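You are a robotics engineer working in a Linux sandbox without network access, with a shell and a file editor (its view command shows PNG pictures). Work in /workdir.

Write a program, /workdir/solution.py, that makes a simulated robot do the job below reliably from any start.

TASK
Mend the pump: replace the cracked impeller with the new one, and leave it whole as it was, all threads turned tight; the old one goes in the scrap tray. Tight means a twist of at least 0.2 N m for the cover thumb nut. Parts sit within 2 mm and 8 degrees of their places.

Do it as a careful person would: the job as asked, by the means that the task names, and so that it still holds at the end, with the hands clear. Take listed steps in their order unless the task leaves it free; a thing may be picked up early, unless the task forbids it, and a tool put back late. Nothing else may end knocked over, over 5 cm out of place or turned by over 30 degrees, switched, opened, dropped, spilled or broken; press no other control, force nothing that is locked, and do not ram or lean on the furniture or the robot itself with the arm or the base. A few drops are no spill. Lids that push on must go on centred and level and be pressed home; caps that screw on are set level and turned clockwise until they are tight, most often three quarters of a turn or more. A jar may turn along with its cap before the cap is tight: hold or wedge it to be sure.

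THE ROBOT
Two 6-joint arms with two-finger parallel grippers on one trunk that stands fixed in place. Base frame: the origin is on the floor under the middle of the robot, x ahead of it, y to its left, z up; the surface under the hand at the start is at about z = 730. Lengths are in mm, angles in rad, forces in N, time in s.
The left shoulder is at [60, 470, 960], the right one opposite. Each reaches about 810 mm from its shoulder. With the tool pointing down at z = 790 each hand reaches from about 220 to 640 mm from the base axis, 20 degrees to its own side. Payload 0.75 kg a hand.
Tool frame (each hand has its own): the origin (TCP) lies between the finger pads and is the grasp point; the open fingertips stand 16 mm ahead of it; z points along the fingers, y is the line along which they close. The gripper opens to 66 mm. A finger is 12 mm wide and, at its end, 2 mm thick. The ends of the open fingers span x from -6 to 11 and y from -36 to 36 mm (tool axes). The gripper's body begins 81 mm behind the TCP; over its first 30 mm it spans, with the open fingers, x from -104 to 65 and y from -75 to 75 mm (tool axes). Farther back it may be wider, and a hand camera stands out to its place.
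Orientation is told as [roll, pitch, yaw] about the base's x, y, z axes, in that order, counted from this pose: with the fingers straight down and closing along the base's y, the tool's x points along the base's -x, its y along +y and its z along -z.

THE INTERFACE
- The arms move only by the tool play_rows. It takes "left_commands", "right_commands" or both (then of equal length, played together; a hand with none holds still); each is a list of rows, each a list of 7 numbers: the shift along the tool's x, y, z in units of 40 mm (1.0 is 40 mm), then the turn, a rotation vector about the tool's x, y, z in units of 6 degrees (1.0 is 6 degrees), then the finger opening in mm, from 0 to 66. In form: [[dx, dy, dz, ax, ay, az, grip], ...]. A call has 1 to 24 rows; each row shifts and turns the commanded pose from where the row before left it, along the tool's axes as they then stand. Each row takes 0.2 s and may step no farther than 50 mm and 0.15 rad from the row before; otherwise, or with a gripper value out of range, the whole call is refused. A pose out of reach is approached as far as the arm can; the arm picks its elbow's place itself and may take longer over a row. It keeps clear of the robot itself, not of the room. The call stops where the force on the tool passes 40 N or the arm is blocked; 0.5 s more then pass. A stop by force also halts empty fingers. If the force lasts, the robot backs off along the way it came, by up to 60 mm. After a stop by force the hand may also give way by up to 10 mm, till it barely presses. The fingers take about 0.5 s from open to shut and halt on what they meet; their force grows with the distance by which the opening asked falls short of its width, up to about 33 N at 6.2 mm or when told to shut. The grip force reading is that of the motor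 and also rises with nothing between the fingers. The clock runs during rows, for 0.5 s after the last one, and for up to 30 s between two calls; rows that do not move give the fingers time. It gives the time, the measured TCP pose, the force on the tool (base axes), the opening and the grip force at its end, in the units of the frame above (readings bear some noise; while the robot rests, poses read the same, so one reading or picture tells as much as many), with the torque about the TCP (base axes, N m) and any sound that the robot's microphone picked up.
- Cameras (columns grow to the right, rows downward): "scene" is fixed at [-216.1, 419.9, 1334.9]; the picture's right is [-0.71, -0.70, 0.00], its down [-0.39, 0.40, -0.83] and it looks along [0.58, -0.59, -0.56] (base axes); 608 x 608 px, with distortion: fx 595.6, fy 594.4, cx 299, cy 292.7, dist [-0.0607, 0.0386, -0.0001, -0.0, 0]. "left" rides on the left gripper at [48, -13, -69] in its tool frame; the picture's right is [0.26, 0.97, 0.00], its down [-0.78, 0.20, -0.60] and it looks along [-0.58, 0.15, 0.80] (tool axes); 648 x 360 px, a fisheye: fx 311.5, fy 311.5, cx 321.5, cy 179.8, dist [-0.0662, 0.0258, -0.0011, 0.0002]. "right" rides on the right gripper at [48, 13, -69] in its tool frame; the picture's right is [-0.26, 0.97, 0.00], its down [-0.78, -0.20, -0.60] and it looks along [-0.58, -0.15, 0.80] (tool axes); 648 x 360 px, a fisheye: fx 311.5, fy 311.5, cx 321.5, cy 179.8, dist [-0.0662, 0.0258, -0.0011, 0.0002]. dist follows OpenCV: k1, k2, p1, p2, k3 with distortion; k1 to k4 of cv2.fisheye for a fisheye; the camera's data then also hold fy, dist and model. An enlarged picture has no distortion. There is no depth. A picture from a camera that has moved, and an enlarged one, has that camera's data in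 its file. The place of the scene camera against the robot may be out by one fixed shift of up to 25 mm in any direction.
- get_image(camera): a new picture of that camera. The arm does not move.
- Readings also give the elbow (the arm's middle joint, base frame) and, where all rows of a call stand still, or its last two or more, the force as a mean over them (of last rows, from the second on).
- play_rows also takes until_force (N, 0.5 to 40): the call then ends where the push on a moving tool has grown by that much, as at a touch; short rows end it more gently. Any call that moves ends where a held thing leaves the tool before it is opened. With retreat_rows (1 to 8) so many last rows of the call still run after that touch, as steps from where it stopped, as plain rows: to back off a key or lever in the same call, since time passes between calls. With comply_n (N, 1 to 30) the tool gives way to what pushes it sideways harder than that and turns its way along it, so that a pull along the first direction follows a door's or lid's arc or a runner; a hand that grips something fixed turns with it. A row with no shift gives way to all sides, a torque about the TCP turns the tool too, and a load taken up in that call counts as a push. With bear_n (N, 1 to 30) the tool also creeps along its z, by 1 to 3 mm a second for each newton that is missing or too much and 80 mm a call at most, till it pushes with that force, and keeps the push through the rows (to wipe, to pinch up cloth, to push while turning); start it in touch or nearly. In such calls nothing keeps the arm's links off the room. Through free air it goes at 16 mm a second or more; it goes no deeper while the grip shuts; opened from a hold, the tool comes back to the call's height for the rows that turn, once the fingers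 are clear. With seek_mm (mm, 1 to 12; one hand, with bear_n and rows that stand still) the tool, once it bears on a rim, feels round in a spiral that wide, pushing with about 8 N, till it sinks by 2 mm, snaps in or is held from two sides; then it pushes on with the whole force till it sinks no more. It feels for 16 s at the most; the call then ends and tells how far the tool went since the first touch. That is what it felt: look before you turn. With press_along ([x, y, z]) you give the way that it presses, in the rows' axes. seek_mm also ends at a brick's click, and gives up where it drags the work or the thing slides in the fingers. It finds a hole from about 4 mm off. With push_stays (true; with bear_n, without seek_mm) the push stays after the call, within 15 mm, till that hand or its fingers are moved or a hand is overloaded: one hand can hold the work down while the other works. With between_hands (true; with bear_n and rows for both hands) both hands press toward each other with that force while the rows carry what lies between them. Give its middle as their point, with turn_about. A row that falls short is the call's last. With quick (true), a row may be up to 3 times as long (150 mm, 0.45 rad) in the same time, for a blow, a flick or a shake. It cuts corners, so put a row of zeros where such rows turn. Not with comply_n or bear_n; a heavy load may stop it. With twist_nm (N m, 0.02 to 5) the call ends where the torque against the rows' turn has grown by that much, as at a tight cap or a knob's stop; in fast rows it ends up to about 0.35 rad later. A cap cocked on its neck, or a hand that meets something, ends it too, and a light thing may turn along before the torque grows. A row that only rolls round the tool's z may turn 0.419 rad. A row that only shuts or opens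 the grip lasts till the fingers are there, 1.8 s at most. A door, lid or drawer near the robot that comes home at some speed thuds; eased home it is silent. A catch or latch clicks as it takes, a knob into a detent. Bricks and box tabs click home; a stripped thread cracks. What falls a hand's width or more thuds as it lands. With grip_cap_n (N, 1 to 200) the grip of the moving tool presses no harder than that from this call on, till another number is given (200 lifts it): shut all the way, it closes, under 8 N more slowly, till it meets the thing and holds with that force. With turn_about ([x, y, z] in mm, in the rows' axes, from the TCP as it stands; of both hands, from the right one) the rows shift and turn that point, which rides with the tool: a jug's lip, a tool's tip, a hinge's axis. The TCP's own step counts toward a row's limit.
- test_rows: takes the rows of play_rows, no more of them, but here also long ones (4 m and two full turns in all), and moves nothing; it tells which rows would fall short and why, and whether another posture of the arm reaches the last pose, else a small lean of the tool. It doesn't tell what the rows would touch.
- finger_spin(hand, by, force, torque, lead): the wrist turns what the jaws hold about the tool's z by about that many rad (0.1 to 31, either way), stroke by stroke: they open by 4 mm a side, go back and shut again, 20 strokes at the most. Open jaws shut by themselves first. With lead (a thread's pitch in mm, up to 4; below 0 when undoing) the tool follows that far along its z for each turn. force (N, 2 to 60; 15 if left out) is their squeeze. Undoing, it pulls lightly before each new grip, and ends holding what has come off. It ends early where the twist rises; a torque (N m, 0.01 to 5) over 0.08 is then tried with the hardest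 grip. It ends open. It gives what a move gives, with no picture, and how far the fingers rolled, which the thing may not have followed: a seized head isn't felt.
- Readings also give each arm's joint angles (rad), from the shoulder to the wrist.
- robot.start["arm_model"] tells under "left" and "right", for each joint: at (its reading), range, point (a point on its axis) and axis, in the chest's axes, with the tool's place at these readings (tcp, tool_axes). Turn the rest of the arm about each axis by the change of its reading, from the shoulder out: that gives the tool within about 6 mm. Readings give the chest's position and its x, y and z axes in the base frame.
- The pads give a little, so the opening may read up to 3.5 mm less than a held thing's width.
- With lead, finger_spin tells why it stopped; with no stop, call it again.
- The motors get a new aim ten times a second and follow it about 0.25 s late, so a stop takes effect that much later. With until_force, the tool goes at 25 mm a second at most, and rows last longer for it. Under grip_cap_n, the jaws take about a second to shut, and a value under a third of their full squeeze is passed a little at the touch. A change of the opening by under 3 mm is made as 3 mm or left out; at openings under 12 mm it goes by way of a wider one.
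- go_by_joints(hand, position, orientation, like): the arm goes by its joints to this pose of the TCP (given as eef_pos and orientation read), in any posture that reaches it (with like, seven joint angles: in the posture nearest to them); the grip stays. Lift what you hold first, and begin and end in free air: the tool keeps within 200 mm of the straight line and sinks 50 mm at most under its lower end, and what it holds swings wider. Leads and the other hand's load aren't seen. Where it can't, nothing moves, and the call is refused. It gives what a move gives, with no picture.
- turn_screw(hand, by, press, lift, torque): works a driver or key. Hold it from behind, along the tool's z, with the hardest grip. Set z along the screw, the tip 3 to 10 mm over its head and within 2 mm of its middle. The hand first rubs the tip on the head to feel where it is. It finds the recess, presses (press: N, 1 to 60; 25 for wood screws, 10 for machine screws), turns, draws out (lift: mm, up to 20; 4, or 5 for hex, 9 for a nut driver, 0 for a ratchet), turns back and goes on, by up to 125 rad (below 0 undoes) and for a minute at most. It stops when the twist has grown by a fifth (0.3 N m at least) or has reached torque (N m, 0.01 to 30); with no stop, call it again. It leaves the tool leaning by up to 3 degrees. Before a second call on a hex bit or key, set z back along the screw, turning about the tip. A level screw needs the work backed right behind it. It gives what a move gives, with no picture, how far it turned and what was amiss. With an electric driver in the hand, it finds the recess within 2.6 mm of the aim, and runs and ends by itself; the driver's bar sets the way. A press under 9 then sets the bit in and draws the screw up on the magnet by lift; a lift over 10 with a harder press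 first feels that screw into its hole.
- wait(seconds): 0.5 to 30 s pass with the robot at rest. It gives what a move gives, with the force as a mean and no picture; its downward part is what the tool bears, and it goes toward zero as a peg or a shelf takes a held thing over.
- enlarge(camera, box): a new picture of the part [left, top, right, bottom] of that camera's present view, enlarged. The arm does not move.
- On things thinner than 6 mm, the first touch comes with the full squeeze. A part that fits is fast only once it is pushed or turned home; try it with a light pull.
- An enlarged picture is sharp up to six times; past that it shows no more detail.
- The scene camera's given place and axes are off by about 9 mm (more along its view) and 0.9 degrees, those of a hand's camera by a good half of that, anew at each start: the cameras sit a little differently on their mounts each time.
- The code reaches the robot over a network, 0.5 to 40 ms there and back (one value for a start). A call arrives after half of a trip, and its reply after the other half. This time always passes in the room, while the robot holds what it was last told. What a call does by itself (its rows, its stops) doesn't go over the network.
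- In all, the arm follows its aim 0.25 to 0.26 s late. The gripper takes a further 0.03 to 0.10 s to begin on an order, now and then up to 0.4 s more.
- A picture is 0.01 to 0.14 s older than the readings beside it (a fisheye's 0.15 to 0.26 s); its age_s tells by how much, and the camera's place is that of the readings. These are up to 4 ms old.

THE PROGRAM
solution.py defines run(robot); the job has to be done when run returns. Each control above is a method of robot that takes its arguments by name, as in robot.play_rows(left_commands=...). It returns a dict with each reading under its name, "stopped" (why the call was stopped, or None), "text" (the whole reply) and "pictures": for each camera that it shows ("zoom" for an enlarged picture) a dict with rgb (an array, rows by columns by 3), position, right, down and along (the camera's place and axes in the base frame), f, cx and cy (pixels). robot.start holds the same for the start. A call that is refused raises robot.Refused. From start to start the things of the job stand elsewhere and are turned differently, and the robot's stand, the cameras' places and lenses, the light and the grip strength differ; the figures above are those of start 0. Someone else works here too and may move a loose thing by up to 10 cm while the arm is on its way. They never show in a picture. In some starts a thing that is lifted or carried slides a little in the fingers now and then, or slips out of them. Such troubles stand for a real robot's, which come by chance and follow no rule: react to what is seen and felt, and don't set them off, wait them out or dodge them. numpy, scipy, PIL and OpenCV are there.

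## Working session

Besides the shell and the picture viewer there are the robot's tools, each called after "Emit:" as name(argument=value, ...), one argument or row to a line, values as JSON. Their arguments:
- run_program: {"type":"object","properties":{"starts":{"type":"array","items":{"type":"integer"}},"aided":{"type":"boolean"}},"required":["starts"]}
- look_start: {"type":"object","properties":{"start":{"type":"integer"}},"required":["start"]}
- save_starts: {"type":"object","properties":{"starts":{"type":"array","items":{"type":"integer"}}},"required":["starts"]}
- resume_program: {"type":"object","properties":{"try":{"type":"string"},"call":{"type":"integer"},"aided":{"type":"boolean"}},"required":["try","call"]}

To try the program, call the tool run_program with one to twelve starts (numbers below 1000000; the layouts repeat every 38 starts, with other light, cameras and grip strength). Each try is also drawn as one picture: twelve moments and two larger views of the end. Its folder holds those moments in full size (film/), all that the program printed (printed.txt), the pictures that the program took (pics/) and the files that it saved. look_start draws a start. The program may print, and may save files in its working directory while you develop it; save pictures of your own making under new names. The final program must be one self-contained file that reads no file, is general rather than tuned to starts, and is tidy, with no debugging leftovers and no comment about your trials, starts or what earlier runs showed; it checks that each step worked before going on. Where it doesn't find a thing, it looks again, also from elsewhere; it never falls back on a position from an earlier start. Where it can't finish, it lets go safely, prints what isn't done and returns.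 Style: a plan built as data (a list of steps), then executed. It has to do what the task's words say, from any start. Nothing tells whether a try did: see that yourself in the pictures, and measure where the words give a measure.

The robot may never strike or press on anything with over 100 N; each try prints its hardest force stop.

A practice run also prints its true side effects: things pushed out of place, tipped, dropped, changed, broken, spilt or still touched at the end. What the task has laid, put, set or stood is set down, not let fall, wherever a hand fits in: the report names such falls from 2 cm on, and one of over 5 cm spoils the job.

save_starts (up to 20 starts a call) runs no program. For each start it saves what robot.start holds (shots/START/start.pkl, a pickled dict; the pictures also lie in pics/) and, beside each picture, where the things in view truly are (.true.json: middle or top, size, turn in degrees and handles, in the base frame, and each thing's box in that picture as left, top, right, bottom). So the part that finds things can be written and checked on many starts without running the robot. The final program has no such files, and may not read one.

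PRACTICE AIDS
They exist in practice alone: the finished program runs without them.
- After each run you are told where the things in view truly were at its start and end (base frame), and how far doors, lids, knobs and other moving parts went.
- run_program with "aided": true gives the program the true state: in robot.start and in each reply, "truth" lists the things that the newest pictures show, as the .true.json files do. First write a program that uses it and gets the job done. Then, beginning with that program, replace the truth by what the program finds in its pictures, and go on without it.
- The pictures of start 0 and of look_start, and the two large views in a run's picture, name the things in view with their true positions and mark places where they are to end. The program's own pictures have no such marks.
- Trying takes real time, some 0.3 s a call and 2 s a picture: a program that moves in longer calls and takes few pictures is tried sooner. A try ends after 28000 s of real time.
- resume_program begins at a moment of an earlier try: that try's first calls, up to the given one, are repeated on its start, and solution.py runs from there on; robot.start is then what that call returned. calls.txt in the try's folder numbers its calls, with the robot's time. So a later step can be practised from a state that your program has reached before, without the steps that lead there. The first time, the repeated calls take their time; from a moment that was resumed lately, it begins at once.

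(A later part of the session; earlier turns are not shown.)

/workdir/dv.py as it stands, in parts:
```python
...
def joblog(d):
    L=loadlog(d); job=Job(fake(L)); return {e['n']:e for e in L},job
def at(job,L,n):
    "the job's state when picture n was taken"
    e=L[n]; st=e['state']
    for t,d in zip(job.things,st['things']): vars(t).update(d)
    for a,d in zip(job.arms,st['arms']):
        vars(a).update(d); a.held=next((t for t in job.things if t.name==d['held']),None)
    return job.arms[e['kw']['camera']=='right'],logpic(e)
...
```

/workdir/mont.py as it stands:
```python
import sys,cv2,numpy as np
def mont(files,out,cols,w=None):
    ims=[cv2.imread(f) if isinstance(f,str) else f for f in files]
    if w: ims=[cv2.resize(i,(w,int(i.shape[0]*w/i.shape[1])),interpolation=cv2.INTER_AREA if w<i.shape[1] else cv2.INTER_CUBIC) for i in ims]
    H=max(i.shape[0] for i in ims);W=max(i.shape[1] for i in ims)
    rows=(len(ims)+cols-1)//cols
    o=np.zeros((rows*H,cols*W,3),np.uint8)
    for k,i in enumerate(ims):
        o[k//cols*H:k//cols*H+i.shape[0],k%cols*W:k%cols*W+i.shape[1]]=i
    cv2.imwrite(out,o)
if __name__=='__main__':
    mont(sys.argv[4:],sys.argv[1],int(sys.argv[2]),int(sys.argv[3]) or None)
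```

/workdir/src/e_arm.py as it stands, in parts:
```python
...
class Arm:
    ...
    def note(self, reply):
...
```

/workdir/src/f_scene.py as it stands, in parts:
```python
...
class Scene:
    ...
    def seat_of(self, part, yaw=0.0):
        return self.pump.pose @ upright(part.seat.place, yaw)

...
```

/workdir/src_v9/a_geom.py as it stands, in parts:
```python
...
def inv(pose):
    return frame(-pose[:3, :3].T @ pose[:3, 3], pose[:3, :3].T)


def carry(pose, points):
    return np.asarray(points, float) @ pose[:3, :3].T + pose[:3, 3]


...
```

```bash
cd /workdir; grep -v ' spot ' runs/039_start15/dev.txt | awk '/\[435 /{f=1} f' | cut -c1-220 | head -60; echo; grep -v ' spot ' runs/039_start33/dev.txt | awk '/\[12[0-9] /{f=1} /\[16[0-9] /{exit} f' | cut -c1-220;  echo; grep -v ' spot ' runs/039_start33/dev.txt | awk '/\[58[0-9] /{f=1} /\[61[0-9] /{exit} f' | cut -c1-220
```

```text
[435 635s] r pump OK 0.85/435 arm [-0.1 -0.3 -0.3  0.1  0.   0.1]  
[435 635s] r seated right thumb nut [ 0.16  0.08  0.22  0.07 -0.29  0.12] OK 0.96/130 arm [-0.  0.  0.  0. -0. -0.] (398.8,-6.1,821.2 y-149.9 t0.3) 
[438 642s] r pump OK 0.74/380 arm [ 0.1  0.3 -0.3 -0.1  0.1 -0.1]  
[441 644s] r pump OK 0.84/417 arm [ 0.1 -0.2  0.   0.   0.  -0.1]  
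[445 649s]    settled 3 [ 0.75 -0.31  0.66] [ 0.15 -0.33  0.1 ]
[446 650s] grip right thumb nut F=[6.0, 7.1, 4.9] M=[-0.26, 0.26, 0.01] open=24.3 ff=32.9 lag=[  2. -11.  12.   2. -12.  -3.]
[447 653s] screw 5.11 0.01  F=[-3.9, -5.7, -0.6] M=[0.06, -0.15, 0.01] open=24.3 ff=33.0 lag=[  3. -12.  11.   3. -11.  11.]
[449 658s]    settled 0 [ 0.04 -0.32 -0.59] [ 0.12 -0.28  0.17]
[450 659s] grip right thumb nut F=[8.0, 9.4, 4.4] M=[-0.28, 0.22, 0.03] open=24.6 ff=32.7 lag=[  2. -12.   9.   3.  -8.   4.]
[451 663s] screw 4.22 0.03  F=[-3.7, -7.4, -0.5] M=[0.06, -0.16, 0.03] open=24.6 ff=32.7 lag=[  1. -13.   9.   5.  -7.   7.]
[455 670s]    settled 2 [0.95 0.02 1.26] [ 0.29 -0.32 -0.42]
[456 670s] grip right thumb nut F=[0.2, 0.0, 0.4] M=[-0.06, 0.02, 0.03] open=25.0 ff=32.8 lag=[  2. -12.  15.   4. -10.   1.]
[457 674s] screw 3.33 0.04  F=[3.1, 2.0, 0.7] M=[0.2, -0.23, 0.04] open=25.0 ff=33.0 lag=[  2. -14.  16.   4.  -9.  15.]
[459 678s]    settled 0 [1.18 1.28 0.81] [ 0.55 -0.5  -0.52]
[460 679s] grip right thumb nut F=[4.2, 5.2, -0.1] M=[0.02, -0.1, 0.0] open=24.3 ff=32.4 lag=[  0. -12.  13.   3.  -5.   3.]
[461 683s] screw 2.44 0.03  F=[5.3, 6.6, 0.9] M=[0.01, -0.1, 0.03] open=24.3 ff=33.0 lag=[  3. -14.  14.   2.  -3.  10.]
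[464 688s]    settled 1 [1.2  0.87 1.18] [ 0.45 -0.56 -0.41]
[465 689s] grip right thumb nut F=[5.5, 6.4, 1.6] M=[-0.03, -0.04, 0.05] open=24.6 ff=33.0 lag=[  1. -12.  14.   3.  -6.   1.]
[466 693s] screw 1.54 0.07  F=[-4.9, -7.9, 0.6] M=[0.18, -0.03, 0.07] open=24.6 ff=33.3 lag=[  2. -14.  16.   3.  -7.   6.]
[469 698s]    settled 1 [1.1  0.34 1.24] [ 0.31 -0.54 -0.93]
[470 700s] grip right thumb nut F=[11.9, 12.1, 4.0] M=[-0.29, 0.12, 0.0] open=25.0 ff=33.5 lag=[  1. -11.  11.   6.  -0.   2.]
[471 703s] screw 0.65 0.0  F=[8.7, 9.1, 1.8] M=[0.1, -0.26, 0.0] open=25.0 ff=33.1 lag=[  3. -13.  11.   4.   1.  14.]
[473 706s] STOP stopped in row 8 (right hand): the force on the tool passed its limit at 46 N (the readings are from after the stop); the commanded pose is now the measured one
[473 706s] TROUBLE screw the right thumb nut on tight stopped in row 8 (right hand): the force on the tool passed its limit at 46 N (the readings are from after the stop); the commanded pose is now the measured one
[480 719s] r pump OK 0.71/379 arm [-0.1  0.1  0.  -0.   0.  -0. ]  
[483 722s] r pump OK 0.79/411 arm [ 0.3  0.1 -0.3 -0.   0.1  0. ]  
[484 723s]    settled 0 [-0.02  0.51  0.57] [0.16 0.02 0.17]
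[485 724s] grip right thumb nut F=[0.3, -0.5, 1.2] M=[0.18, -0.14, 0.0] open=24.3 ff=33.2 lag=[ 0. -2.  1.  1. -9. -1.]
[486 725s] screw 0.56 0.01  F=[3.3, 5.3, -0.1] M=[-0.01, 0.11, 0.01] open=24.3 ff=33.2 lag=[-1. -1. -2.  2. -5. 12.]
[487 726s] screw 0.5 0.05  F=[-2.2, -1.3, 0.3] M=[-0.18, 0.02, 0.05] open=24.3 ff=33.0 lag=[-1.  0. -3.  0. -4. 15.]
[488 727s] screw 0.45 0.11  F=[6.5, 6.6, -0.4] M=[-0.38, 0.28, 0.11] open=24.3 ff=33.2 lag=[-0. -0. -3.  0. -2. 10.]
[489 728s] screw 0.39 0.03  F=[8.7, 10.2, 0.0] M=[-0.29, 0.25, 0.03] open=24.3 ff=33.2 lag=[-1.  0. -4.  2.  0. 13.]
[490 728s] screw 0.33 0.05  F=[-4.1, -6.3, -3.8] M=[0.28, -0.22, 0.05] open=24.3 ff=33.4 lag=[-1.  1. -6.  2.  3. 12.]
[491 729s] screw 0.28 0.02  F=[-4.3, -6.2, -3.8] M=[0.31, -0.14, 0.02] open=24.3 ff=32.9 lag=[-1.  1. -7.  3.  5. 14.]
[492 730s] screw 0.22 0.04  F=[5.3, 6.8, -0.6] M=[-0.09, 0.02, 0.04] open=24.3 ff=32.8 lag=[-0. -1. -3.  3.  2. 13.]
[493 730s] screw 0.17 0.03  F=[6.1, 7.7, -0.5] M=[-0.13, -0.04, 0.03] open=24.3 ff=33.0 lag=[-0. -1. -3.  5.  2. 13.]
[494 731s] screw 0.11 0.05  F=[9.5, 12.3, 0.8] M=[-0.34, 0.16, 0.05] open=24.3 ff=33.5 lag=[ 1. -2. -3.  5.  1. 15.]
[495 732s] screw 0.06 0.03  F=[3.4, 3.4, -0.6] M=[-0.17, 0.02, 0.03] open=24.3 ff=33.3 lag=[ 1. -2. -1.  5. -1. 20.]
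[496 732s] screw -0.0 0.25  F=[2.8, 2.4, 0.6] M=[0.05, -0.13, 0.25] open=24.3 ff=33.1 lag=[ 1. -3.  0.  5. -3. 29.]
[497 733s] screw -0.02 0.38  F=[-5.4, -7.8, -3.8] M=[0.1, -0.14, 0.38] open=24.6 ff=33.2 lag=[ 0. -2. -0.  6. -4. 30.]
[498 734s] screw -0.05 0.35  F=[6.9, 8.5, 1.9] M=[-0.15, 0.09, 0.35] open=25.0 ff=33.2 lag=[-1. -3.  1.  2. -5. 28.]
[502 738s] r pump OK 0.78/372 arm [-0.5  1.6 -0.   0.4 -0.   0.1]  
[502 738s] r seated right thumb nut [-0.76 -0.1  -0.14  0.1  -0.25 -0.17] OK 0.92/130 arm [-0. -0.  0. -0. -0.  0.] (399.5,-5.5,814.9 y-150.2 t0.3) 
[502 738s] DONE screw the right thumb nut on tight cpu 23.65
[503 741s] DONE move the hands clear cpu 23.66

[121 227s]    settled 2 [0.72 0.13 0.93] [-0.07  0.07  0.16]
[122 229s] grip right thumb nut F=[2.7, 3.7, -0.4] M=[0.03, 0.12, -0.02] open=24.1 ff=32.3 lag=[ 1. -8. 12. -1. -4. -1.]
[123 232s] stroke 6.24 -0.01  F=[1.1, 1.1, -0.4] M=[0.09, -0.09, -0.01] open=24.1 ff=33.2 lag=[ 0. -5.  9. -2. -2. -6.]
[127 239s]    settled 2 [ 0.3  -0.28 -1.34] [-0.07  0.07  0.23]
[128 241s] grip right thumb nut F=[-2.7, -3.7, -0.2] M=[0.26, -0.05, -0.02] open=24.8 ff=33.5 lag=[ 2. -6.  8. -1. -1. -1.]
[129 244s] stroke 7.13 0.02  F=[0.9, 1.2, -0.2] M=[0.1, -0.05, 0.02] open=24.8 ff=33.3 lag=[ -2.  -7.  11.  -1.  -2. -10.]
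[130 246s] pull 3.43  F=[3.4, 8.2, -9.8] M=[0.34, -0.28, 0.0] open=24.8 ff=32.9 lag=[ -0. -35.  -2.  -4.  18.  -1.]
[131 248s] pull 4.85  F=[5.5, 9.9, -10.8] M=[0.47, -0.19, -0.02] open=24.8 ff=33.0 lag=[ -1. -37.  -5.  -2.  26.  -1.]
[137 258s]    settled 3 [ 0.86 -0.23  1.34] [-0.76  0.43 -0.36]
[138 259s] grip right thumb nut F=[-6.9, -11.1, -0.3] M=[0.51, -0.15, -0.06] open=5.4 ff=33.1 lag=[ 2. -7.  6. -2. -7. -4.]
[138 259s] TROUBLE unscrew the right thumb nut and lay it aside the right thumb nut isn't between the fingers
[146 273s] r pump OK 0.90/397 arm [ 0.1  0.6 -0.5 -0.   0.1  0. ]  
[149 280s] r pump OK 0.86/441 arm [ 0.4 -0.5  0.  -0.   0.   0.2]  
[149 280s] choose right thumb nut 257.81 ('right', '(297.7,-189.5,746.1 y30.0 t104.9)', 'leans', array([0.66, 0.65]))
[153 292s] r pump OK 0.86/238 arm [-1.2  1.2  0.7  0.  -0.2 -0.1]  
[153 292s] r resight right thumb nut OK 0.93/171 arm [ 0.1 -0.  -0.  -0.  -0.  -0. ] (327.2,-49.8,744.0 y-0.1 t180.0) 
[156 294s] r pump OK 0.88/219 arm [-0.3  0.3  0.4  0.1 -0.  -0. ]  
[156 294s] r resight right thumb nut OK 0.82/170 arm [ 0.  0. -0.  0. -0.  0.] (327.2,-49.8,743.9 y-0.4 t180.0) 
[158 297s]    settled 1 [ 0.22 -0.06 -0.05] [ 0.18 -0.11  0.22]
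[159 298s] grip right thumb nut F=[0.8, -1.4, 0.3] M=[0.04, 0.02, 0.09] open=24.8 ff=32.8 lag=[ 3.  4. -6. -6. -4.  1.]

[581 882s]    settled 0 [0.44 1.08 0.26] [ 1.15 -0.38 -1.3 ]
[582 883s] grip right thumb nut F=[5.9, 9.9, 4.8] M=[-0.2, 0.17, 0.04] open=24.8 ff=32.9 lag=[ 1. -9. 14. -4. -7.  5.]
[583 886s] screw 2.44 0.03  F=[3.6, 8.4, 2.9] M=[0.09, 0.15, 0.03] open=24.8 ff=33.2 lag=[ 3. -9. 13. -5. -4. 14.]
[586 892s]    settled 1 [ 0.42  0.06 -0.46] [ 1.03 -0.31 -1.01]
[587 893s] grip right thumb nut F=[-2.4, -4.7, -0.2] M=[0.31, -0.11, 0.0] open=24.1 ff=32.5 lag=[ 2. -9. 17. -2. -8.  1.]
[588 896s] screw 1.54 0.0  F=[6.1, 8.4, 1.1] M=[-0.04, 0.27, 0.0] open=24.1 ff=33.2 lag=[ 3. -9. 14. -4. -3. 12.]
[591 902s]    settled 1 [1.05 1.11 0.26] [ 1.22 -0.44 -0.61]
[592 904s] grip right thumb nut F=[3.1, 3.9, -0.4] M=[0.13, -0.02, 0.01] open=24.8 ff=32.9 lag=[ 2. -8. 15. -3. -5.  0.]
[593 907s] screw 0.65 0.05  F=[6.3, 8.8, 3.2] M=[-0.03, 0.22, 0.05] open=24.8 ff=32.9 lag=[ 3. -9. 15. -3. -3. 10.]
[596 912s] STOP stopped in row 3 (right hand): the force on the tool passed its limit at 52 N (the readings are from after the stop); the commanded pose is now the measured one
[596 912s] TROUBLE screw the right thumb nut on tight stopped in row 3 (right hand): the force on the tool passed its limit at 52 N (the readings are from after the stop); the commanded pose is now the measured one
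[603 921s] r pump OK 0.78/348 arm [-0.1 -0.   0.1 -0.  -0.  -0.1]  
[606 924s] r pump OK 0.83/389 arm [ 0.3 -0.2 -0.1 -0.1  0.1 -0. ]  
```

```bash
cd /workdir; cat > t50.py <<'E'
from dv import *
run,a,b=sys.argv[1],int(sys.argv[2]),int(sys.argv[3]); h=sys.argv[4]
L,job=joblog('runs/'+run)
n0=max(n for n in L if n<=a and L[n]['state']); at(job,L,n0); arm=job.arms[h=='right']
# errors after that picture: take them from the next state
n1=min(n for n in L if n>n0 and L[n]['state']); st=L[n1]['state']['arms'][h=='right']; arm.errors=st['errors'].copy()
nut=job.nuts[int(sys.argv[5])]; S=job.seat_of(nut)
for n in range(n0+1,b+1):
    e=L[n]; r=e['r']
    if h+'_eef_pos' not in r: continue
    arm.note(r)
    if n<a: continue
    P=inv(S)@arm.pose; tip=carry(P,(0.4,0,16))
    rows=e['kw'].get(h+'_commands',[])
    print(n,len(rows),'tip',tip.round(1),'zaxis',np.degrees(P[:2,2]).round(1),'roll',round(arm.joints[5],2),'F',r[h+'_ft_force'],'M',r[h+'_moment'],'open',r[h+'_opening'],(r.get('stopped') or '')[:20])
E
python t50.py 039_start15 446 474 right 1; echo; python t50.py 039_start33 580 597 right 1; echo; python t50.py 039_start33 122 138 right 1
```

```text
446 2 tip [-0.4 -0.5  5.5] zaxis [-0.4 -0.2] roll -2.8 F [6.0, 7.1, 4.9] M [-0.26, 0.26, 0.01] open 24.3 
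447 14 tip [-0.2 -0.8  4.8] zaxis [-0.4 -0.2] roll 2.79 F [-3.9, -5.7, -0.6] M [0.06, -0.15, 0.01] open 24.3 
448 2 tip [-1.   0.2  4.8] zaxis [-0.6 -0.1] roll 2.79 F [-1.1, -0.5, -0.2] M [-0.1, 0.06, 0.0] open 42.2 
449 14 tip [-0.1  0.3  5.9] zaxis [-0.3 -0.1] roll -2.8 F [6.0, 7.9, 0.2] M [-0.19, 0.21, 0.03] open 42.2 
450 2 tip [ 0.  -0.2  4.8] zaxis [-0.3 -0.1] roll -2.81 F [8.0, 9.4, 4.4] M [-0.28, 0.22, 0.03] open 24.6 
451 14 tip [-0.2 -0.2  4.1] zaxis [-0.3 -0.2] roll 2.79 F [-3.7, -7.4, -0.5] M [0.06, -0.16, 0.03] open 24.6 
452 2 tip [-0.9  0.5  4. ] zaxis [-0.5 -0.1] roll 2.79 F [3.1, 4.3, 0.4] M [-0.18, 0.07, 0.04] open 41.6 
453 14 tip [-0.9  0.4  1.5] zaxis [-0.3 -0.1] roll -2.79 F [-1.5, -1.7, -1.1] M [0.18, -0.09, -0.02] open 41.6 
454 3 tip [-1.2 -0.   2.8] zaxis [-0.4 -0.2] roll -2.82 F [-5.2, -6.3, -2.3] M [0.2, -0.09, -0.03] open 41.6 
455 3 tip [-1.  -0.1  3.6] zaxis [-0.3 -0.3] roll -2.81 F [-5.0, -6.0, -2.5] M [0.17, -0.14, 0.01] open 41.6 
456 2 tip [-0.6 -0.8  4.5] zaxis [-0.3 -0.4] roll -2.81 F [0.2, 0.0, 0.4] M [-0.06, 0.02, 0.03] open 25.0 
457 14 tip [-0.6 -0.9  3.6] zaxis [-0.4 -0.4] roll 2.78 F [3.1, 2.0, 0.7] M [0.2, -0.23, 0.04] open 25.0 
458 2 tip [-1.  -1.   3.9] zaxis [-0.4 -0.5] roll 2.78 F [-3.9, -5.3, 0.2] M [0.13, -0.14, -0.02] open 41.9 
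459 14 tip [-1.2 -1.3  3.6] zaxis [-0.5 -0.6] roll -2.81 F [2.8, 3.4, 1.0] M [-0.09, 0.05, -0.03] open 41.9 
460 2 tip [-1.5 -1.2  3.4] zaxis [-0.5 -0.6] roll -2.81 F [4.2, 5.2, -0.1] M [0.02, -0.1, 0.0] open 24.3 
461 14 tip [-0.6 -1.5  2.9] zaxis [-0.5 -0.5] roll 2.78 F [5.3, 6.6, 0.9] M [0.01, -0.1, 0.03] open 24.3 
462 2 tip [-0.8 -1.2  3.8] zaxis [-0.5 -0.5] roll 2.78 F [-5.0, -7.7, -0.8] M [0.11, -0.16, -0.01] open 42.2 
463 14 tip [-1.4 -1.1  2.8] zaxis [-0.7 -0.5] roll -2.81 F [3.9, 3.6, -0.4] M [-0.09, 0.05, 0.02] open 42.2 
464 3 tip [-1.3 -0.9  2.8] zaxis [-0.6 -0.5] roll -2.81 F [2.3, 2.8, -0.5] M [-0.14, 0.16, 0.0] open 42.2 
465 2 tip [-1.4 -0.9  2.9] zaxis [-0.6 -0.5] roll -2.81 F [5.5, 6.4, 1.6] M [-0.03, -0.04, 0.05] open 24.6 
466 14 tip [-0.9 -1.5  2.3] zaxis [-0.7 -0.5] roll 2.78 F [-4.9, -7.9, 0.6] M [0.18, -0.03, 0.07] open 24.6 
467 2 tip [-1.3 -1.8  2.4] zaxis [-0.8 -0.6] roll 2.79 F [-4.2, -6.4, -1.5] M [0.14, -0.19, 0.0] open 41.6 
468 14 tip [-2.2 -2.2  1.1] zaxis [-0.8 -0.7] roll -2.8 F [-2.8, -3.6, -1.1] M [0.18, -0.11, 0.01] open 41.6 
469 3 tip [-1.2 -0.4  2.3] zaxis [-0.6 -0.3] roll -2.82 F [3.4, 3.7, 0.2] M [-0.19, 0.14, -0.02] open 41.6 
470 2 tip [-0.5 -0.6  2.2] zaxis [-0.4 -0.3] roll -2.82 F [11.9, 12.1, 4.0] M [-0.29, 0.12, 0.0] open 25.0 
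471 14 tip [-0.2 -0.6  1.4] zaxis [-0.5 -0.2] roll 2.77 F [8.7, 9.1, 1.8] M [0.1, -0.26, 0.0] open 25.0 
472 2 tip [-1.1 -1.   1.1] zaxis [-0.6 -0.3] roll 2.78 F [4.8, 7.0, -0.5] M [-0.02, -0.06, 0.02] open 41.9 
473 14 tip [ 32.1 -15.9   0.7] zaxis [2.6 0.3] roll 0.5 F [5.8, 7.5, 0.3] M [0.0, -0.04, -0.01] open 41.9 stopped in row 8 (ri
474 0 tip [ 32.1 -16.1   0.7] zaxis [2.5 0.3] roll 0.5 F [2.5, 3.7, -0.5] M [0.12, -0.07, -0.08] open 41.9 

580 2 tip [-0.6 -1.   4.4] zaxis [-0.4 -1. ] roll 2.77 F [4.6, 6.4, 0.6] M [-0.1, 0.19, -0.03] open 41.8 
581 14 tip [-0.5 -1.2  4.1] zaxis [-0.4 -1.1] roll -2.83 F [2.8, 5.4, 1.2] M [-0.13, 0.08, 0.01] open 41.8 
582 2 tip [-0.7 -1.   4. ] zaxis [-0.4 -1.1] roll -2.83 F [5.9, 9.9, 4.8] M [-0.2, 0.17, 0.04] open 24.8 
583 14 tip [-0.3 -1.   3.4] zaxis [-0.4 -0.9] roll 2.76 F [3.6, 8.4, 2.9] M [0.09, 0.15, 0.03] open 24.8 
584 2 tip [-0.3 -1.4  3.2] zaxis [-0.4 -1. ] roll 2.77 F [0.2, 0.7, 0.1] M [-0.02, 0.09, -0.05] open 41.8 
585 14 tip [-1.4 -2.2  2.1] zaxis [-0.6 -1.4] roll -2.83 F [0.8, 1.4, 0.3] M [-0.2, 0.04, 0.05] open 41.8 
586 3 tip [-0.5 -0.1  4.4] zaxis [-0.4 -1. ] roll -2.82 F [-4.5, -6.6, -1.9] M [0.07, -0.14, 0.03] open 41.8 
587 2 tip [-0.1 -0.2  4.5] zaxis [-0.3 -1.1] roll -2.82 F [-2.4, -4.7, -0.2] M [0.31, -0.11, 0.0] open 24.1 
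588 14 tip [-0.  -0.   3.6] zaxis [-0.3 -0.8] roll 2.77 F [6.1, 8.4, 1.1] M [-0.04, 0.27, 0.0] open 24.1 
589 2 tip [-0.6 -0.6  2.8] zaxis [-0.3 -1. ] roll 2.78 F [5.7, 6.8, 0.7] M [-0.14, 0.19, -0.05] open 42.2 
590 14 tip [-1.3 -1.7  2.7] zaxis [-0.5 -1.3] roll -2.82 F [-4.6, -7.3, -1.4] M [0.19, -0.11, -0.02] open 42.2 
591 3 tip [-1.1 -1.2  3.2] zaxis [-0.5 -1.2] roll -2.81 F [-2.4, -3.9, 0.3] M [-0.22, 0.04, 0.03] open 42.2 
592 2 tip [-0.7 -1.   3.3] zaxis [-0.4 -1.1] roll -2.81 F [3.1, 3.9, -0.4] M [0.13, -0.02, 0.01] open 24.8 
593 14 tip [-0.2 -1.2  2.5] zaxis [-0.4 -1. ] roll 2.78 F [6.3, 8.8, 3.2] M [-0.03, 0.22, 0.05] open 24.8 
594 2 tip [-0.3 -1.6  2. ] zaxis [-0.4 -1.2] roll 2.78 F [4.0, 8.2, 0.8] M [-0.16, 0.18, -0.03] open 41.8 
595 14 tip [28.3 -7.9  2.9] zaxis [ 2.6 -0. ] roll -2.74 F [22.8, 16.2, -12.2] M [-0.48, -0.28, -0.91] open 42.5 
596 3 tip [28.3 -6.6  3.5] zaxis [2.6 0.3] roll -2.77 F [-0.2, -0.2, -2.6] M [0.03, -0.11, -0.07] open 42.2 stopped in row 3 (ri
597 0 tip [28.2 -6.5  3.8] zaxis [2.6 0.3] roll -2.77 F [-2.9, -3.6, -2.1] M [0.25, -0.16, -0.04] open 41.8 

122 2 tip [-0.6 -0.4  4.6] zaxis [-0. -0.] roll 2.8 F [2.7, 3.7, -0.4] M [0.03, 0.12, -0.02] open 24.1 
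123 14 tip [-1.  -0.4  5.1] zaxis [-0.1  0.1] roll -2.79 F [1.1, 1.1, -0.4] M [0.09, -0.09, -0.01] open 24.1 
124 2 tip [-0.9 -0.8  5. ] zaxis [-0.1 -0.1] roll -2.79 F [1.9, 2.7, 0.0] M [0.26, -0.09, 0.01] open 42.2 
125 14 tip [-2.5 -2.7  3. ] zaxis [-0.3 -0.4] roll 2.79 F [-2.6, -3.8, -0.9] M [-0.06, -0.05, 0.03] open 42.2 
126 3 tip [-0.4  1.1  7.9] zaxis [-0.1  0.2] roll 2.81 F [-6.4, -9.4, -1.9] M [0.15, -0.21, 0.03] open 42.2 
127 3 tip [-0.6  0.5  7.2] zaxis [-0.1  0.1] roll 2.8 F [2.8, 5.4, 1.4] M [-0.17, 0.21, -0.01] open 42.2 
128 2 tip [-1.  -2.4  5. ] zaxis [-0.2 -0.3] roll 2.81 F [-2.7, -3.7, -0.2] M [0.26, -0.05, -0.02] open 24.8 
129 14 tip [-2.2 -0.9  5.3] zaxis [-0.2 -0.3] roll -2.79 F [0.9, 1.2, -0.2] M [0.1, -0.05, 0.02] open 24.8 
130 7 tip [-2.5 -2.   8.8] zaxis [-0.5 -0.5] roll -2.79 F [3.4, 8.2, -9.8] M [0.34, -0.28, 0.0] open 24.8 
131 7 tip [-2.9 -2.5 10.2] zaxis [-0.5 -0.6] roll -2.79 F [5.5, 9.9, -10.8] M [0.47, -0.19, -0.02] open 24.8 
132 4 tip [-4.9 -5.8 10.7] zaxis [-0.6 -0.8] roll -2.79 F [-3.6, -5.3, 13.3] M [-0.24, 0.14, 0.0] open 24.8 
133 2 tip [-6.8 -9.2  7.6] zaxis [-0.8 -1.4] roll -2.79 F [2.4, 5.0, -0.1] M [0.23, -0.09, 0.0] open 41.8 
134 14 tip [ -7.4 -10.5   6.8] zaxis [-0.9 -1.7] roll 2.8 F [-4.5, -8.9, -2.1] M [0.22, -0.07, -0.01] open 41.8 
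135 3 tip [-3.4 -3.8  7.7] zaxis [-0.1 -0.5] roll 2.81 F [-5.8, -8.5, 0.8] M [-0.21, 0.07, 0.02] open 41.8 
136 3 tip [-2.1 -0.5  5.5] zaxis [0.1 0.6] roll 2.8 F [-0.8, 1.1, 3.6] M [-0.21, 0.09, 0.02] open 41.8 
137 3 tip [-1.2  0.5  4.5] zaxis [0.2 0.8] roll 2.79 F [-3.4, -6.0, 0.9] M [-0.11, 0.14, -0.03] open 41.8 
138 2 tip [-0.2  0.6  5.5] zaxis [0.3 0.8] roll 2.8 F [-6.9, -11.1, -0.3] M [0.51, -0.15, -0.06] open 5.4 
```

```bash
cd /workdir; grep -h ' pull ' runs/0[23]*/dev.txt | awk '{print $4}' | sort -n | tr '\n' ' '; echo; grep ' pull ' runs/0[23]*/dev.txt | awk '$4<5.6' | cut -c1-200; grep -l "passed its limit" runs/*/dev.txt | while read f; do echo $f; grep -B2 "STOP.*passed its limit" $f | cut -c1-200; done
```

```text
2.12 2.66 3.07 3.2 3.43 3.54 3.7 3.74 4.31 4.33 4.65 4.67 4.67 4.85 5.01 5.12 5.22 6.22 6.26 6.27 6.34 6.44 6.44 6.49 6.53 6.54 6.66 6.69 6.77 6.79 6.88 7.04 7.04 7.18 7.21 7.27 7.29 7.41 7.45 7.45 7.49 7.56 7.72 7.79 7.98 8.17 8.2 8.32 8.39 8.4 8.41 8.6 8.75 8.78 8.9 9.14 9.38 9.38 9.52 9.56 9.7 9.82 10.0 10.02 10.1 10.12 10.21 10.42 10.64 10.71 10.94 11.46 11.62 11.65 11.7 11.9 11.93 11.96 12.2 12.24 12.58 12.58 12.62 12.91 13.72 
runs/022_start0/dev.txt:[74 162s] pull 4.65 T(349,99,833 y43 t0) F=[-0.4, 0.7, -5.2] M=[-0.13, -0.18, -0.01] open=24.8 ff=33.4 lag=[  2. -32.  -2.   2.  -2.   3.]
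runs/022_start0/dev.txt:[139 276s] pull 4.33 T(350,-9,832 y43 t1) F=[-1.8, -2.7, -4.4] M=[0.22, -0.16, 0.0] open=24.8 ff=33.1 lag=[ -1. -23.  -1.   1.   1.  -4.]
runs/022_start1/dev.txt:[123 245s] pull 2.66 T(449,-59,831 y39 t1) F=[0.4, 0.8, -6.8] M=[0.16, -0.21, -0.01] open=24.1 ff=33.1 lag=[  1. -39.  -4.  -4.   7.  -1.]
runs/022_start1/dev.txt:[130 258s] pull 3.54 T(450,-60,832 y3 t1) F=[1.3, 1.3, -6.8] M=[0.24, -0.17, 0.01] open=24.5 ff=33.0 lag=[  1. -44.   6.  -1.  -2.  -1.]
runs/022_start7/dev.txt:[87 170s] pull 5.22 T(450,-52,834 y39 t0) F=[-1.9, -2.0, -3.4] M=[0.13, -0.1, -0.02] open=24.3 ff=32.9 lag=[ -0. -36.   7.   1.  -6.  -5.]
runs/022_start7/dev.txt:[143 274s] pull 2.12 T(449,-159,830 y41 t1) F=[1.8, 0.7, -5.4] M=[0.07, -0.23, 0.04] open=24.5 ff=32.8 lag=[  2. -32.  -2.   1.   6.  -2.]
runs/022_start7/dev.txt:[150 287s] pull 3.7 T(450,-159,833 y2 t1) F=[2.7, 2.3, -5.3] M=[0.13, -0.13, 0.01] open=24.3 ff=32.9 lag=[ -1. -29.  -2.  -0.   1.  -1.]
runs/026_start6/dev.txt:[127 246s] pull 5.01 T(450,41,833 y43 t1) F=[-0.1, 0.8, -5.4] M=[-0.17, -0.17, -0.01] open=24.5 ff=32.8 lag=[ -0. -44.   4.  13.  -2.  -3.]
runs/029_start55/dev.txt:[197 367s] pull 3.07 T(450,-2,831 y104 t1) F=[0.6, 1.5, -6.4] M=[0.25, -0.19, 0.02] open=24.1 ff=33.4 lag=[ -1. -39.  -8.   4.  10.   7.]
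runs/031_start46/dev.txt:[249 478s] pull 3.74 T(498,42,835 y178 t3) F=[-0.2, 0.7, -5.2] M=[-0.15, -0.14, -0.07] open=24.9 ff=33.0 lag=[  4. -50.  -1.  -2.   6.  -3.]
runs/036_start16/dev.txt:[131 246s] pull 4.31 T(450,42,833 y38 t0) F=[1.3, -1.0, -7.0] M=[-0.22, -0.25, -0.01] open=24.1 ff=32.7 lag=[ -0. -40.   1.   1.   8.   2.]
runs/036_start35/dev.txt:[117 230s] pull 5.12 T(349,42,834 y43 t1) F=[-0.5, -0.7, -5.1] M=[-0.13, -0.12, -0.02] open=24.9 ff=33.5 lag=[ -1. -44.  -4.  11.   4.  -5.]
runs/039_start10/dev.txt:[122 231s] pull 4.67  F=[2.6, 3.6, -6.8] M=[0.21, -0.2, 0.02] open=24.8 ff=33.1 lag=[  2. -40.   2.   6.   6.  -1.]
runs/039_start15/dev.txt:[143 254s] pull 3.2  F=[2.9, 3.1, -6.1] M=[0.23, -0.2, -0.01] open=24.6 ff=32.6 lag=[  1. -34.  -1.  -0.  11.  -3.]
runs/039_start21/dev.txt:[144 267s] pull 4.67  F=[0.9, 1.9, -5.7] M=[-0.19, -0.11, 0.01] open=24.6 ff=32.2 lag=[  2. -38.  -4.  12.   5.  -0.]
runs/039_start33/dev.txt:[130 246s] pull 3.43  F=[3.4, 8.2, -9.8] M=[0.34, -0.28, 0.0] open=24.8 ff=32.9 lag=[ -0. -35.  -2.  -4.  18.  -1.]
runs/039_start33/dev.txt:[131 248s] pull 4.85  F=[5.5, 9.9, -10.8] M=[0.47, -0.19, -0.02] open=24.8 ff=33.0 lag=[ -1. -37.  -5.  -2.  26.  -1.]
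runs/026_start4/dev.txt
[167 309s] r hold cover 0.42/231 waist [ 9.   0.5 18.1] change [-5.2  2.2  0.8] (342.1,-149.5,742.8 y0.2 t5.9) T(348,-149,750 y0 t1) open 26.6
[167 309s] r pump no 0.57/137 arm [ 0.5 -0.5  0.7 -0.   0.2  0. ]  
[169 314s] STOP stopped in row 8 (right hand): the force on the tool passed its limit at 40 N (the readings are from after the stop); the commanded pose is now the measured one
runs/027_start58/dev.txt
[229 435s]    settled 2 [-0.54 -0.19  0.64] [-0.42 -0.62  0.46]
[230 436s] grip right thumb nut F=[14.8, -10.3, 3.2] M=[0.24, 0.2, -0.03] open=24.6 ff=33.6 lag=[  1. -22.  11.   0.  -5.  -1.]
[231 439s] STOP stopped in row 13 (left hand): the force on the tool passed its limit at 40 N (the readings are from after the stop); the commanded pose is now the measured one
runs/031_start58/dev.txt
[472 799s] grip left thumb nut F=[-0.4, 0.8, -0.5] M=[-0.23, -0.17, 0.07] open=24.8 ff=33.2 lag=[  1. -22.  17.  -1.  -6.  -7.]
[473 802s] screw 0.65 0.03 T(500,149,823 y72 t0) F=[3.2, -1.8, 0.1] M=[-0.02, 0.01, 0.03] open=24.8 ff=33.1 lag=[  1. -23.  18.  -3.  -6.  -7.]
[477 809s] STOP stopped in row 3 (left hand): the force on the tool passed its limit at 40 N (the readings are from after the stop); the commanded pose is now the measured one
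runs/039_start15/dev.txt
[470 700s] grip right thumb nut F=[11.9, 12.1, 4.0] M=[-0.29, 0.12, 0.0] open=25.0 ff=33.5 lag=[  1. -11.  11.   6.  -0.   2.]
[471 703s] screw 0.65 0.0  F=[8.7, 9.1, 1.8] M=[0.1, -0.26, 0.0] open=25.0 ff=33.1 lag=[  3. -13.  11.   4.   1.  14.]
[473 706s] STOP stopped in row 8 (right hand): the force on the tool passed its limit at 46 N (the readings are from after the stop); the commanded pose is now the measured one
runs/039_start33/dev.txt
[592 904s] grip right thumb nut F=[3.1, 3.9, -0.4] M=[0.13, -0.02, 0.01] open=24.8 ff=32.9 lag=[ 2. -8. 15. -3. -5.  0.]
[593 907s] screw 0.65 0.05  F=[6.3, 8.8, 3.2] M=[-0.03, 0.22, 0.05] open=24.8 ff=32.9 lag=[ 3. -9. 15. -3. -3. 10.]
[596 912s] STOP stopped in row 3 (right hand): the force on the tool passed its limit at 52 N (the readings are from after the stop); the commanded pose is now the measured one
```

```bash
cd /workdir; grep -v ' spot ' runs/039_start26/dev.txt | awk '/DONE fit the cover/{f=1} /seated left/{exit} f' | cut -c1-200 | grep -v "pump OK"; echo;  grep -v ' spot ' runs/039_start26/dev.txt | awk '/DONE screw the left/{f=1} /seated right/{exit} f' | cut -c1-200 | grep -v "pump OK"
```

```text
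[276 428s] DONE fit the cover cpu 20.97
[276 428s] choose left thumb nut 9.52 ('left', '(391.4,96.5,815.0 y-150.0 t0.0)', 'leans', array([0., 0.]))
[280 434s] l resight left thumb nut OK 0.95/125 arm [ 0.1  0.1 -0.2 -0.  -0.   0. ] (280.8,131.0,730.0 y-90.4 t0.0) 
[283 436s] l pump no 0.69/33 arm [ 0.1  0.   0.1 -0.   0.   0. ]  
[283 436s] l resight left thumb nut OK 0.92/131 arm [ 0.  0. -0. -0. -0. -0.] (281.3,131.0,730.0 y-90.7 t0.0) 
[288 442s]    settled 4 [ 0.29 -0.49  0.55] [-0.22 -0.16 -0.01]
[289 444s] grip left thumb nut F=[-2.7, 4.5, 0.6] M=[-0.15, -0.11, -0.05] open=24.5 ff=32.7 lag=[ 5. -6. -4. -7.  0. 11.]
[293 449s] l hold left thumb nut 0.87/124 waist [ 3.1 -0.1  9.5] change [-0.2 -0.   0.1] (279.8,132.7,847.5 y-90.7 t0.2)  open 24.5
[293 449s] choose left thumb nut 10.76 ('left', '(391.4,96.5,815.0 y-150.0 t0.0)', 'leans', array([0.01, 0.  ]))
[297 454s] l hold left thumb nut 0.81/119 waist [ 3.2 -0.   9.7] change [-0.2  0.3  0.2] (391.6,94.2,839.7 y-150.1 t0.3)  open 24.5
[304 462s]    settled 6 [-1.26  0.35  0.41] [-0.23 -0.13 -0.02]
[305 464s]   sink [-1.09  2.95 12.58  0.38  0.04  0.04]  F=[-5.1, 6.6, 7.0] M=[-0.12, -0.13, 0.02] open=24.5 ff=32.8 lag=[ 6. 25. -8. -5.  9.  3.]
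[306 466s]   sink [-0.95  2.33 12.5   0.13  0.08  0.03]  F=[-1.5, 2.4, 12.3] M=[0.17, 0.26, 0.03] open=24.5 ff=33.4 lag=[ 5. 27. -7. -3.  4.  1.]
[309 468s] l hold left thumb nut 0.80/123 waist [ 3.2 -0.1  9.4] change [-0.2 -0.1  0.3] (392.8,95.0,835.3 y-150.3 t0.3)  open 24.5
[311 470s]    settled 1 [ 0.4   0.02 -0.06] [-0.01 -0.22 -0.03]
[312 472s]   sink [-0.17  1.22 12.48  0.4  -0.31  0.03]  F=[-0.4, 1.5, 11.4] M=[0.1, 0.01, -0.02] open=24.5 ff=33.1 lag=[ 5. 25. -0. -9.  4.  7.]
[313 474s]   sink [-0.17  1.22 12.48  0.4  -0.31  0.03]  F=[-2.9, 2.9, 10.8] M=[-0.03, 0.1, 0.03] open=24.5 ff=32.9 lag=[ 5. 28. -0. -9.  4.  7.]
[316 477s] l hold left thumb nut 0.78/123 waist [ 3.3 -0.1  9.2] change [-0.2  0.5  0.2] (392.2,95.9,833.5 y-150.2 t0.7)  open 24.5
[323 485s]    settled 6 [-0.54  1.07 -2.66] [0.03 0.06 0.01]
[324 487s]   sink [-1.49  3.1  12.87  0.76  0.13 -0.01]  F=[-7.8, 8.4, 7.9] M=[-0.05, -0.02, 0.05] open=24.5 ff=33.2 lag=[ 6. 25. -9. -8.  4.  6.]
[325 489s]   sink [-1.54  3.23 12.77  0.74  0.18  0.11]  F=[-1.8, 2.4, 11.3] M=[0.18, 0.28, 0.03] open=24.5 ff=32.8 lag=[ 6. 28. -8. -7.  4.  3.]
[328 491s] l hold left thumb nut 0.79/119 waist [ 3.3 -0.   9.3] change [-0.2  0.3  0.3] (393.5,95.5,833.7 y-150.3 t0.1)  open 24.5
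[329 493s]    settled 0 [-0.3  -0.21 -0.21] [-0.31 -0.04  0.25]
[330 495s]   sink [-0.48  0.44 12.96  0.04 -0.12 -0.37]  F=[-0.8, 0.7, 11.5] M=[0.15, 0.13, -0.02] open=24.5 ff=32.9 lag=[ 6. 26.  1. -9.  2. 11.]
[331 496s]   sink [-0.6   0.5  12.84  0.11  0.02 -0.25]  F=[0.3, -1.2, 13.5] M=[0.12, 0.28, 0.02] open=24.5 ff=33.0 lag=[ 5. 30. -1. -7.  5.  7.]
[334 499s] l hold left thumb nut 0.85/122 waist [ 3.2 -0.   9.4] change [0.  0.8 0. ] (391.5,97.7,832.4 y-150.4 t1.2)  open 24.5
[339 505s]    settled 4 [ 0.28 -0.02  0.28] [-0.12 -0.06 -0.21]
[340 507s]   sink [-0.1  -0.8   8.08 -0.47  0.    0.16]  F=[0.4, -2.8, 3.7] M=[0.16, 0.08, 0.0] open=24.5 ff=32.3 lag=[ 5. 14. -2. -8.  9.  4.]
[341 508s]   lower [-0.25 -0.22  6.98 -0.34 -0.02  0.1 ]  F=[-1.1, 0.5, 13.2] M=[0.38, 0.13, 0.02] open=24.3 ff=33.0 lag=[  5.  14.   8.  -6. -14.   0.]
[342 509s]   lower [-0.33 -0.13  6.87 -0.21 -0.04  0.1 ]  F=[-1.6, 1.6, 17.2] M=[0.41, 0.12, 0.02] open=24.3 ff=32.9 lag=[  6.  18.   7.  -7. -16.   1.]

[399 597s] DONE screw the left thumb nut on tight cpu 23.38
[399 597s] choose right thumb nut 11.57 ('right', '(391.4,-11.5,815.0 y-150.0 t0.0)', 'leans', array([0.12, 0.12]))
[404 607s] r resight right thumb nut OK 0.82/129 arm [ 0.  0. -0.  0.  0.  0.] (401.7,-107.4,730.0 y-149.6 t0.0) 
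[407 610s] r resight right thumb nut OK 0.76/133 arm [-0.  0.  0. -0. -0. -0.] (401.5,-107.4,730.0 y-149.5 t0.0) 
[408 612s]    settled 0 [ 0.5  -0.18 -0.61] [ 0.18 -0.11  0.13]
[409 613s] grip right thumb nut F=[-1.4, -1.1, -0.5] M=[-0.01, -0.11, 0.03] open=24.5 ff=32.8 lag=[ 4. -7.  7. -7. -7.  4.]
[413 618s] r hold right thumb nut 0.95/122 waist [ 2.5 -0.2 12.5] change [-0.2  0.5  0.3] (396.1,-109.7,839.5 y-149.9 t2.0)  open 24.5
[413 618s] choose right thumb nut 10.28 ('right', '(391.4,-11.5,815.0 y-150.0 t0.0)', 'leans', array([0.13, 0.13]))
[418 623s] r hold right thumb nut 0.93/122 waist [ 2.5 -0.2 12.6] change [-0.2  0.1  0.3] (392.0,-8.3,841.9 y-150.5 t0.3)  open 24.5
[423 629s]    settled 4 [-0.4   0.12 -0.56] [ 0.2  -0.17  0.1 ]
[424 631s]   sink [-1.85 -0.8  11.88  0.06  0.39  0.22]  F=[1.3, -0.5, 7.4] M=[-0.23, 0.12, -0.02] open=24.5 ff=32.9 lag=[ 4. 13.  8.  1. -5.  3.]
[425 633s]   sink [-0.67 -0.33 11.04  0.16 -0.01  0.29]  F=[-2.4, -4.9, 6.4] M=[-0.07, 0.03, 0.02] open=24.5 ff=32.7 lag=[  4.  14.   9.  -0. -12.   5.]
[428 636s] r hold right thumb nut 0.89/122 waist [ 2.5 -0.1 12.4] change [-0.1 -0.1  0. ] (390.0,-13.0,831.5 y-149.7 t0.5)  open 24.5
[432 640s]    settled 3 [0.24 0.36 0.04] [ 0.06 -0.06  0.14]
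[433 642s]   sink [ 0.47 -0.12 11.44 -0.01 -0.12  0.38]  F=[-3.5, -5.2, 1.7] M=[0.01, -0.11, -0.01] open=24.5 ff=33.0 lag=[ 3. 11.  9. -0. -6.  8.]
[434 644s]   sink [ 0.64  0.29  9.03  0.02 -0.3   0.28]  F=[-2.3, -2.6, 2.8] M=[-0.17, 0.05, 0.01] open=24.5 ff=32.8 lag=[ 4. 11.  9. -1. -5.  7.]
[437 646s] r hold right thumb nut 0.91/119 waist [ 2.6 -0.1 12.3] change [-0.1  0.   0.2] (390.2,-13.0,833.3 y-149.8 t0.9)  open 24.5
[444 654s]    settled 6 [-0.63 -0.87 -2.26] [-0.11  0.15  0.12]
[445 657s]   sink [-1.93 -0.31 12.25 -0.21  0.46  0.  ]  F=[-5.7, -6.5, 4.5] M=[-0.08, -0.02, 0.04] open=24.5 ff=33.2 lag=[ 3. 14.  3. -2. -3.  8.]
[446 658s]   sink [-2.77 -0.29 12.06 -0.15  0.57 -0.01]  F=[0.0, 0.7, 7.7] M=[-0.18, 0.21, 0.04] open=24.5 ff=32.9 lag=[ 3. 14.  7. -0. -3.  8.]
[449 661s] r hold right thumb nut 0.90/121 waist [ 2.7 -0.  12.1] change [-0.   0.  -0.1] (393.2,-9.9,834.9 y-150.0 t0.1)  open 24.3
[451 664s]    settled 1 [ 0.15 -0.09 -1.13] [ 0.12 -0.09  0.13]
[452 665s]   sink [ 0.97  0.2   9.71 -0.14  0.01  0.  ]  F=[1.7, 3.1, 3.7] M=[-0.26, 0.12, 0.01] open=24.3 ff=32.8 lag=[ 2. 17.  0. -2.  3.  9.]
[453 667s]   sink [ 1.79  0.03 10.28 -0.16 -0.4   0.02]  F=[-4.9, -3.1, 1.7] M=[-0.13, 0.07, 0.01] open=24.3 ff=33.0 lag=[ 3. 10.  7. -6. -8. 10.]
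[456 670s] r hold right thumb nut 0.91/121 waist [ 2.8  0.  12. ] change [-0.1 -0.2  0.2] (390.5,-14.8,833.0 y-150.1 t0.6)  open 24.3
[460 674s]    settled 3 [0.18 0.39 1.06] [ 0.07  0.13 -0.19]
[461 676s]   sink [ 0.38  0.64  9.53  0.27  0.1  -0.33]  F=[-4.8, -10.1, 1.9] M=[0.18, -0.13, -0.02] open=24.3 ff=32.7 lag=[ 5. 10.  6. 10. -0.  0.]
[462 678s]   sink [ 0.43  0.59  9.02  0.06 -0.09 -0.19]  F=[-3.8, -6.6, 0.8] M=[0.18, -0.24, 0.01] open=24.3 ff=32.6 lag=[ 7. 10.  8.  5. -2.  6.]
[465 680s] r hold right thumb nut 0.88/119 waist [ 2.8  0.1 11.9] change [-0.1  0.1  0.1] (389.0,-13.3,833.4 y-150.3 t0.7)  open 24.3
[468 684s]    settled 2 [ 0.39 -0.41  0.79] [-0.2   0.04 -0.09]
[469 686s]   sink [ 0.09 -0.22 12.7  -0.21  0.2  -0.07]  F=[-6.6, -10.1, 3.4] M=[0.19, -0.22, -0.06] open=24.3 ff=33.3 lag=[ 3. 16.  6.  2. -4.  8.]
[470 688s]   sink [ 1.01  0.92  6.66 -0.03 -0.42  0.06]  F=[-6.0, -6.9, -0.5] M=[-0.07, -0.24, -0.03] open=24.3 ff=33.0 lag=[ 5.  7.  9.  0. -7. 13.]
[471 689s]   lower [ 0.68  0.85  6.57 -0.02 -0.22  0.05]  F=[-9.0, -11.1, 6.6] M=[-0.11, 0.1, -0.02] open=24.3 ff=33.1 lag=[  7.  10.  11.  -3. -23.   9.]
[472 690s]   lower [ 0.68  0.84  6.57 -0.03 -0.22 -0.07]  F=[-3.3, -3.9, 11.8] M=[-0.32, 0.3, -0.03] open=24.3 ff=33.5 lag=[  7.  13.  14.  -3. -28.   7.]
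```

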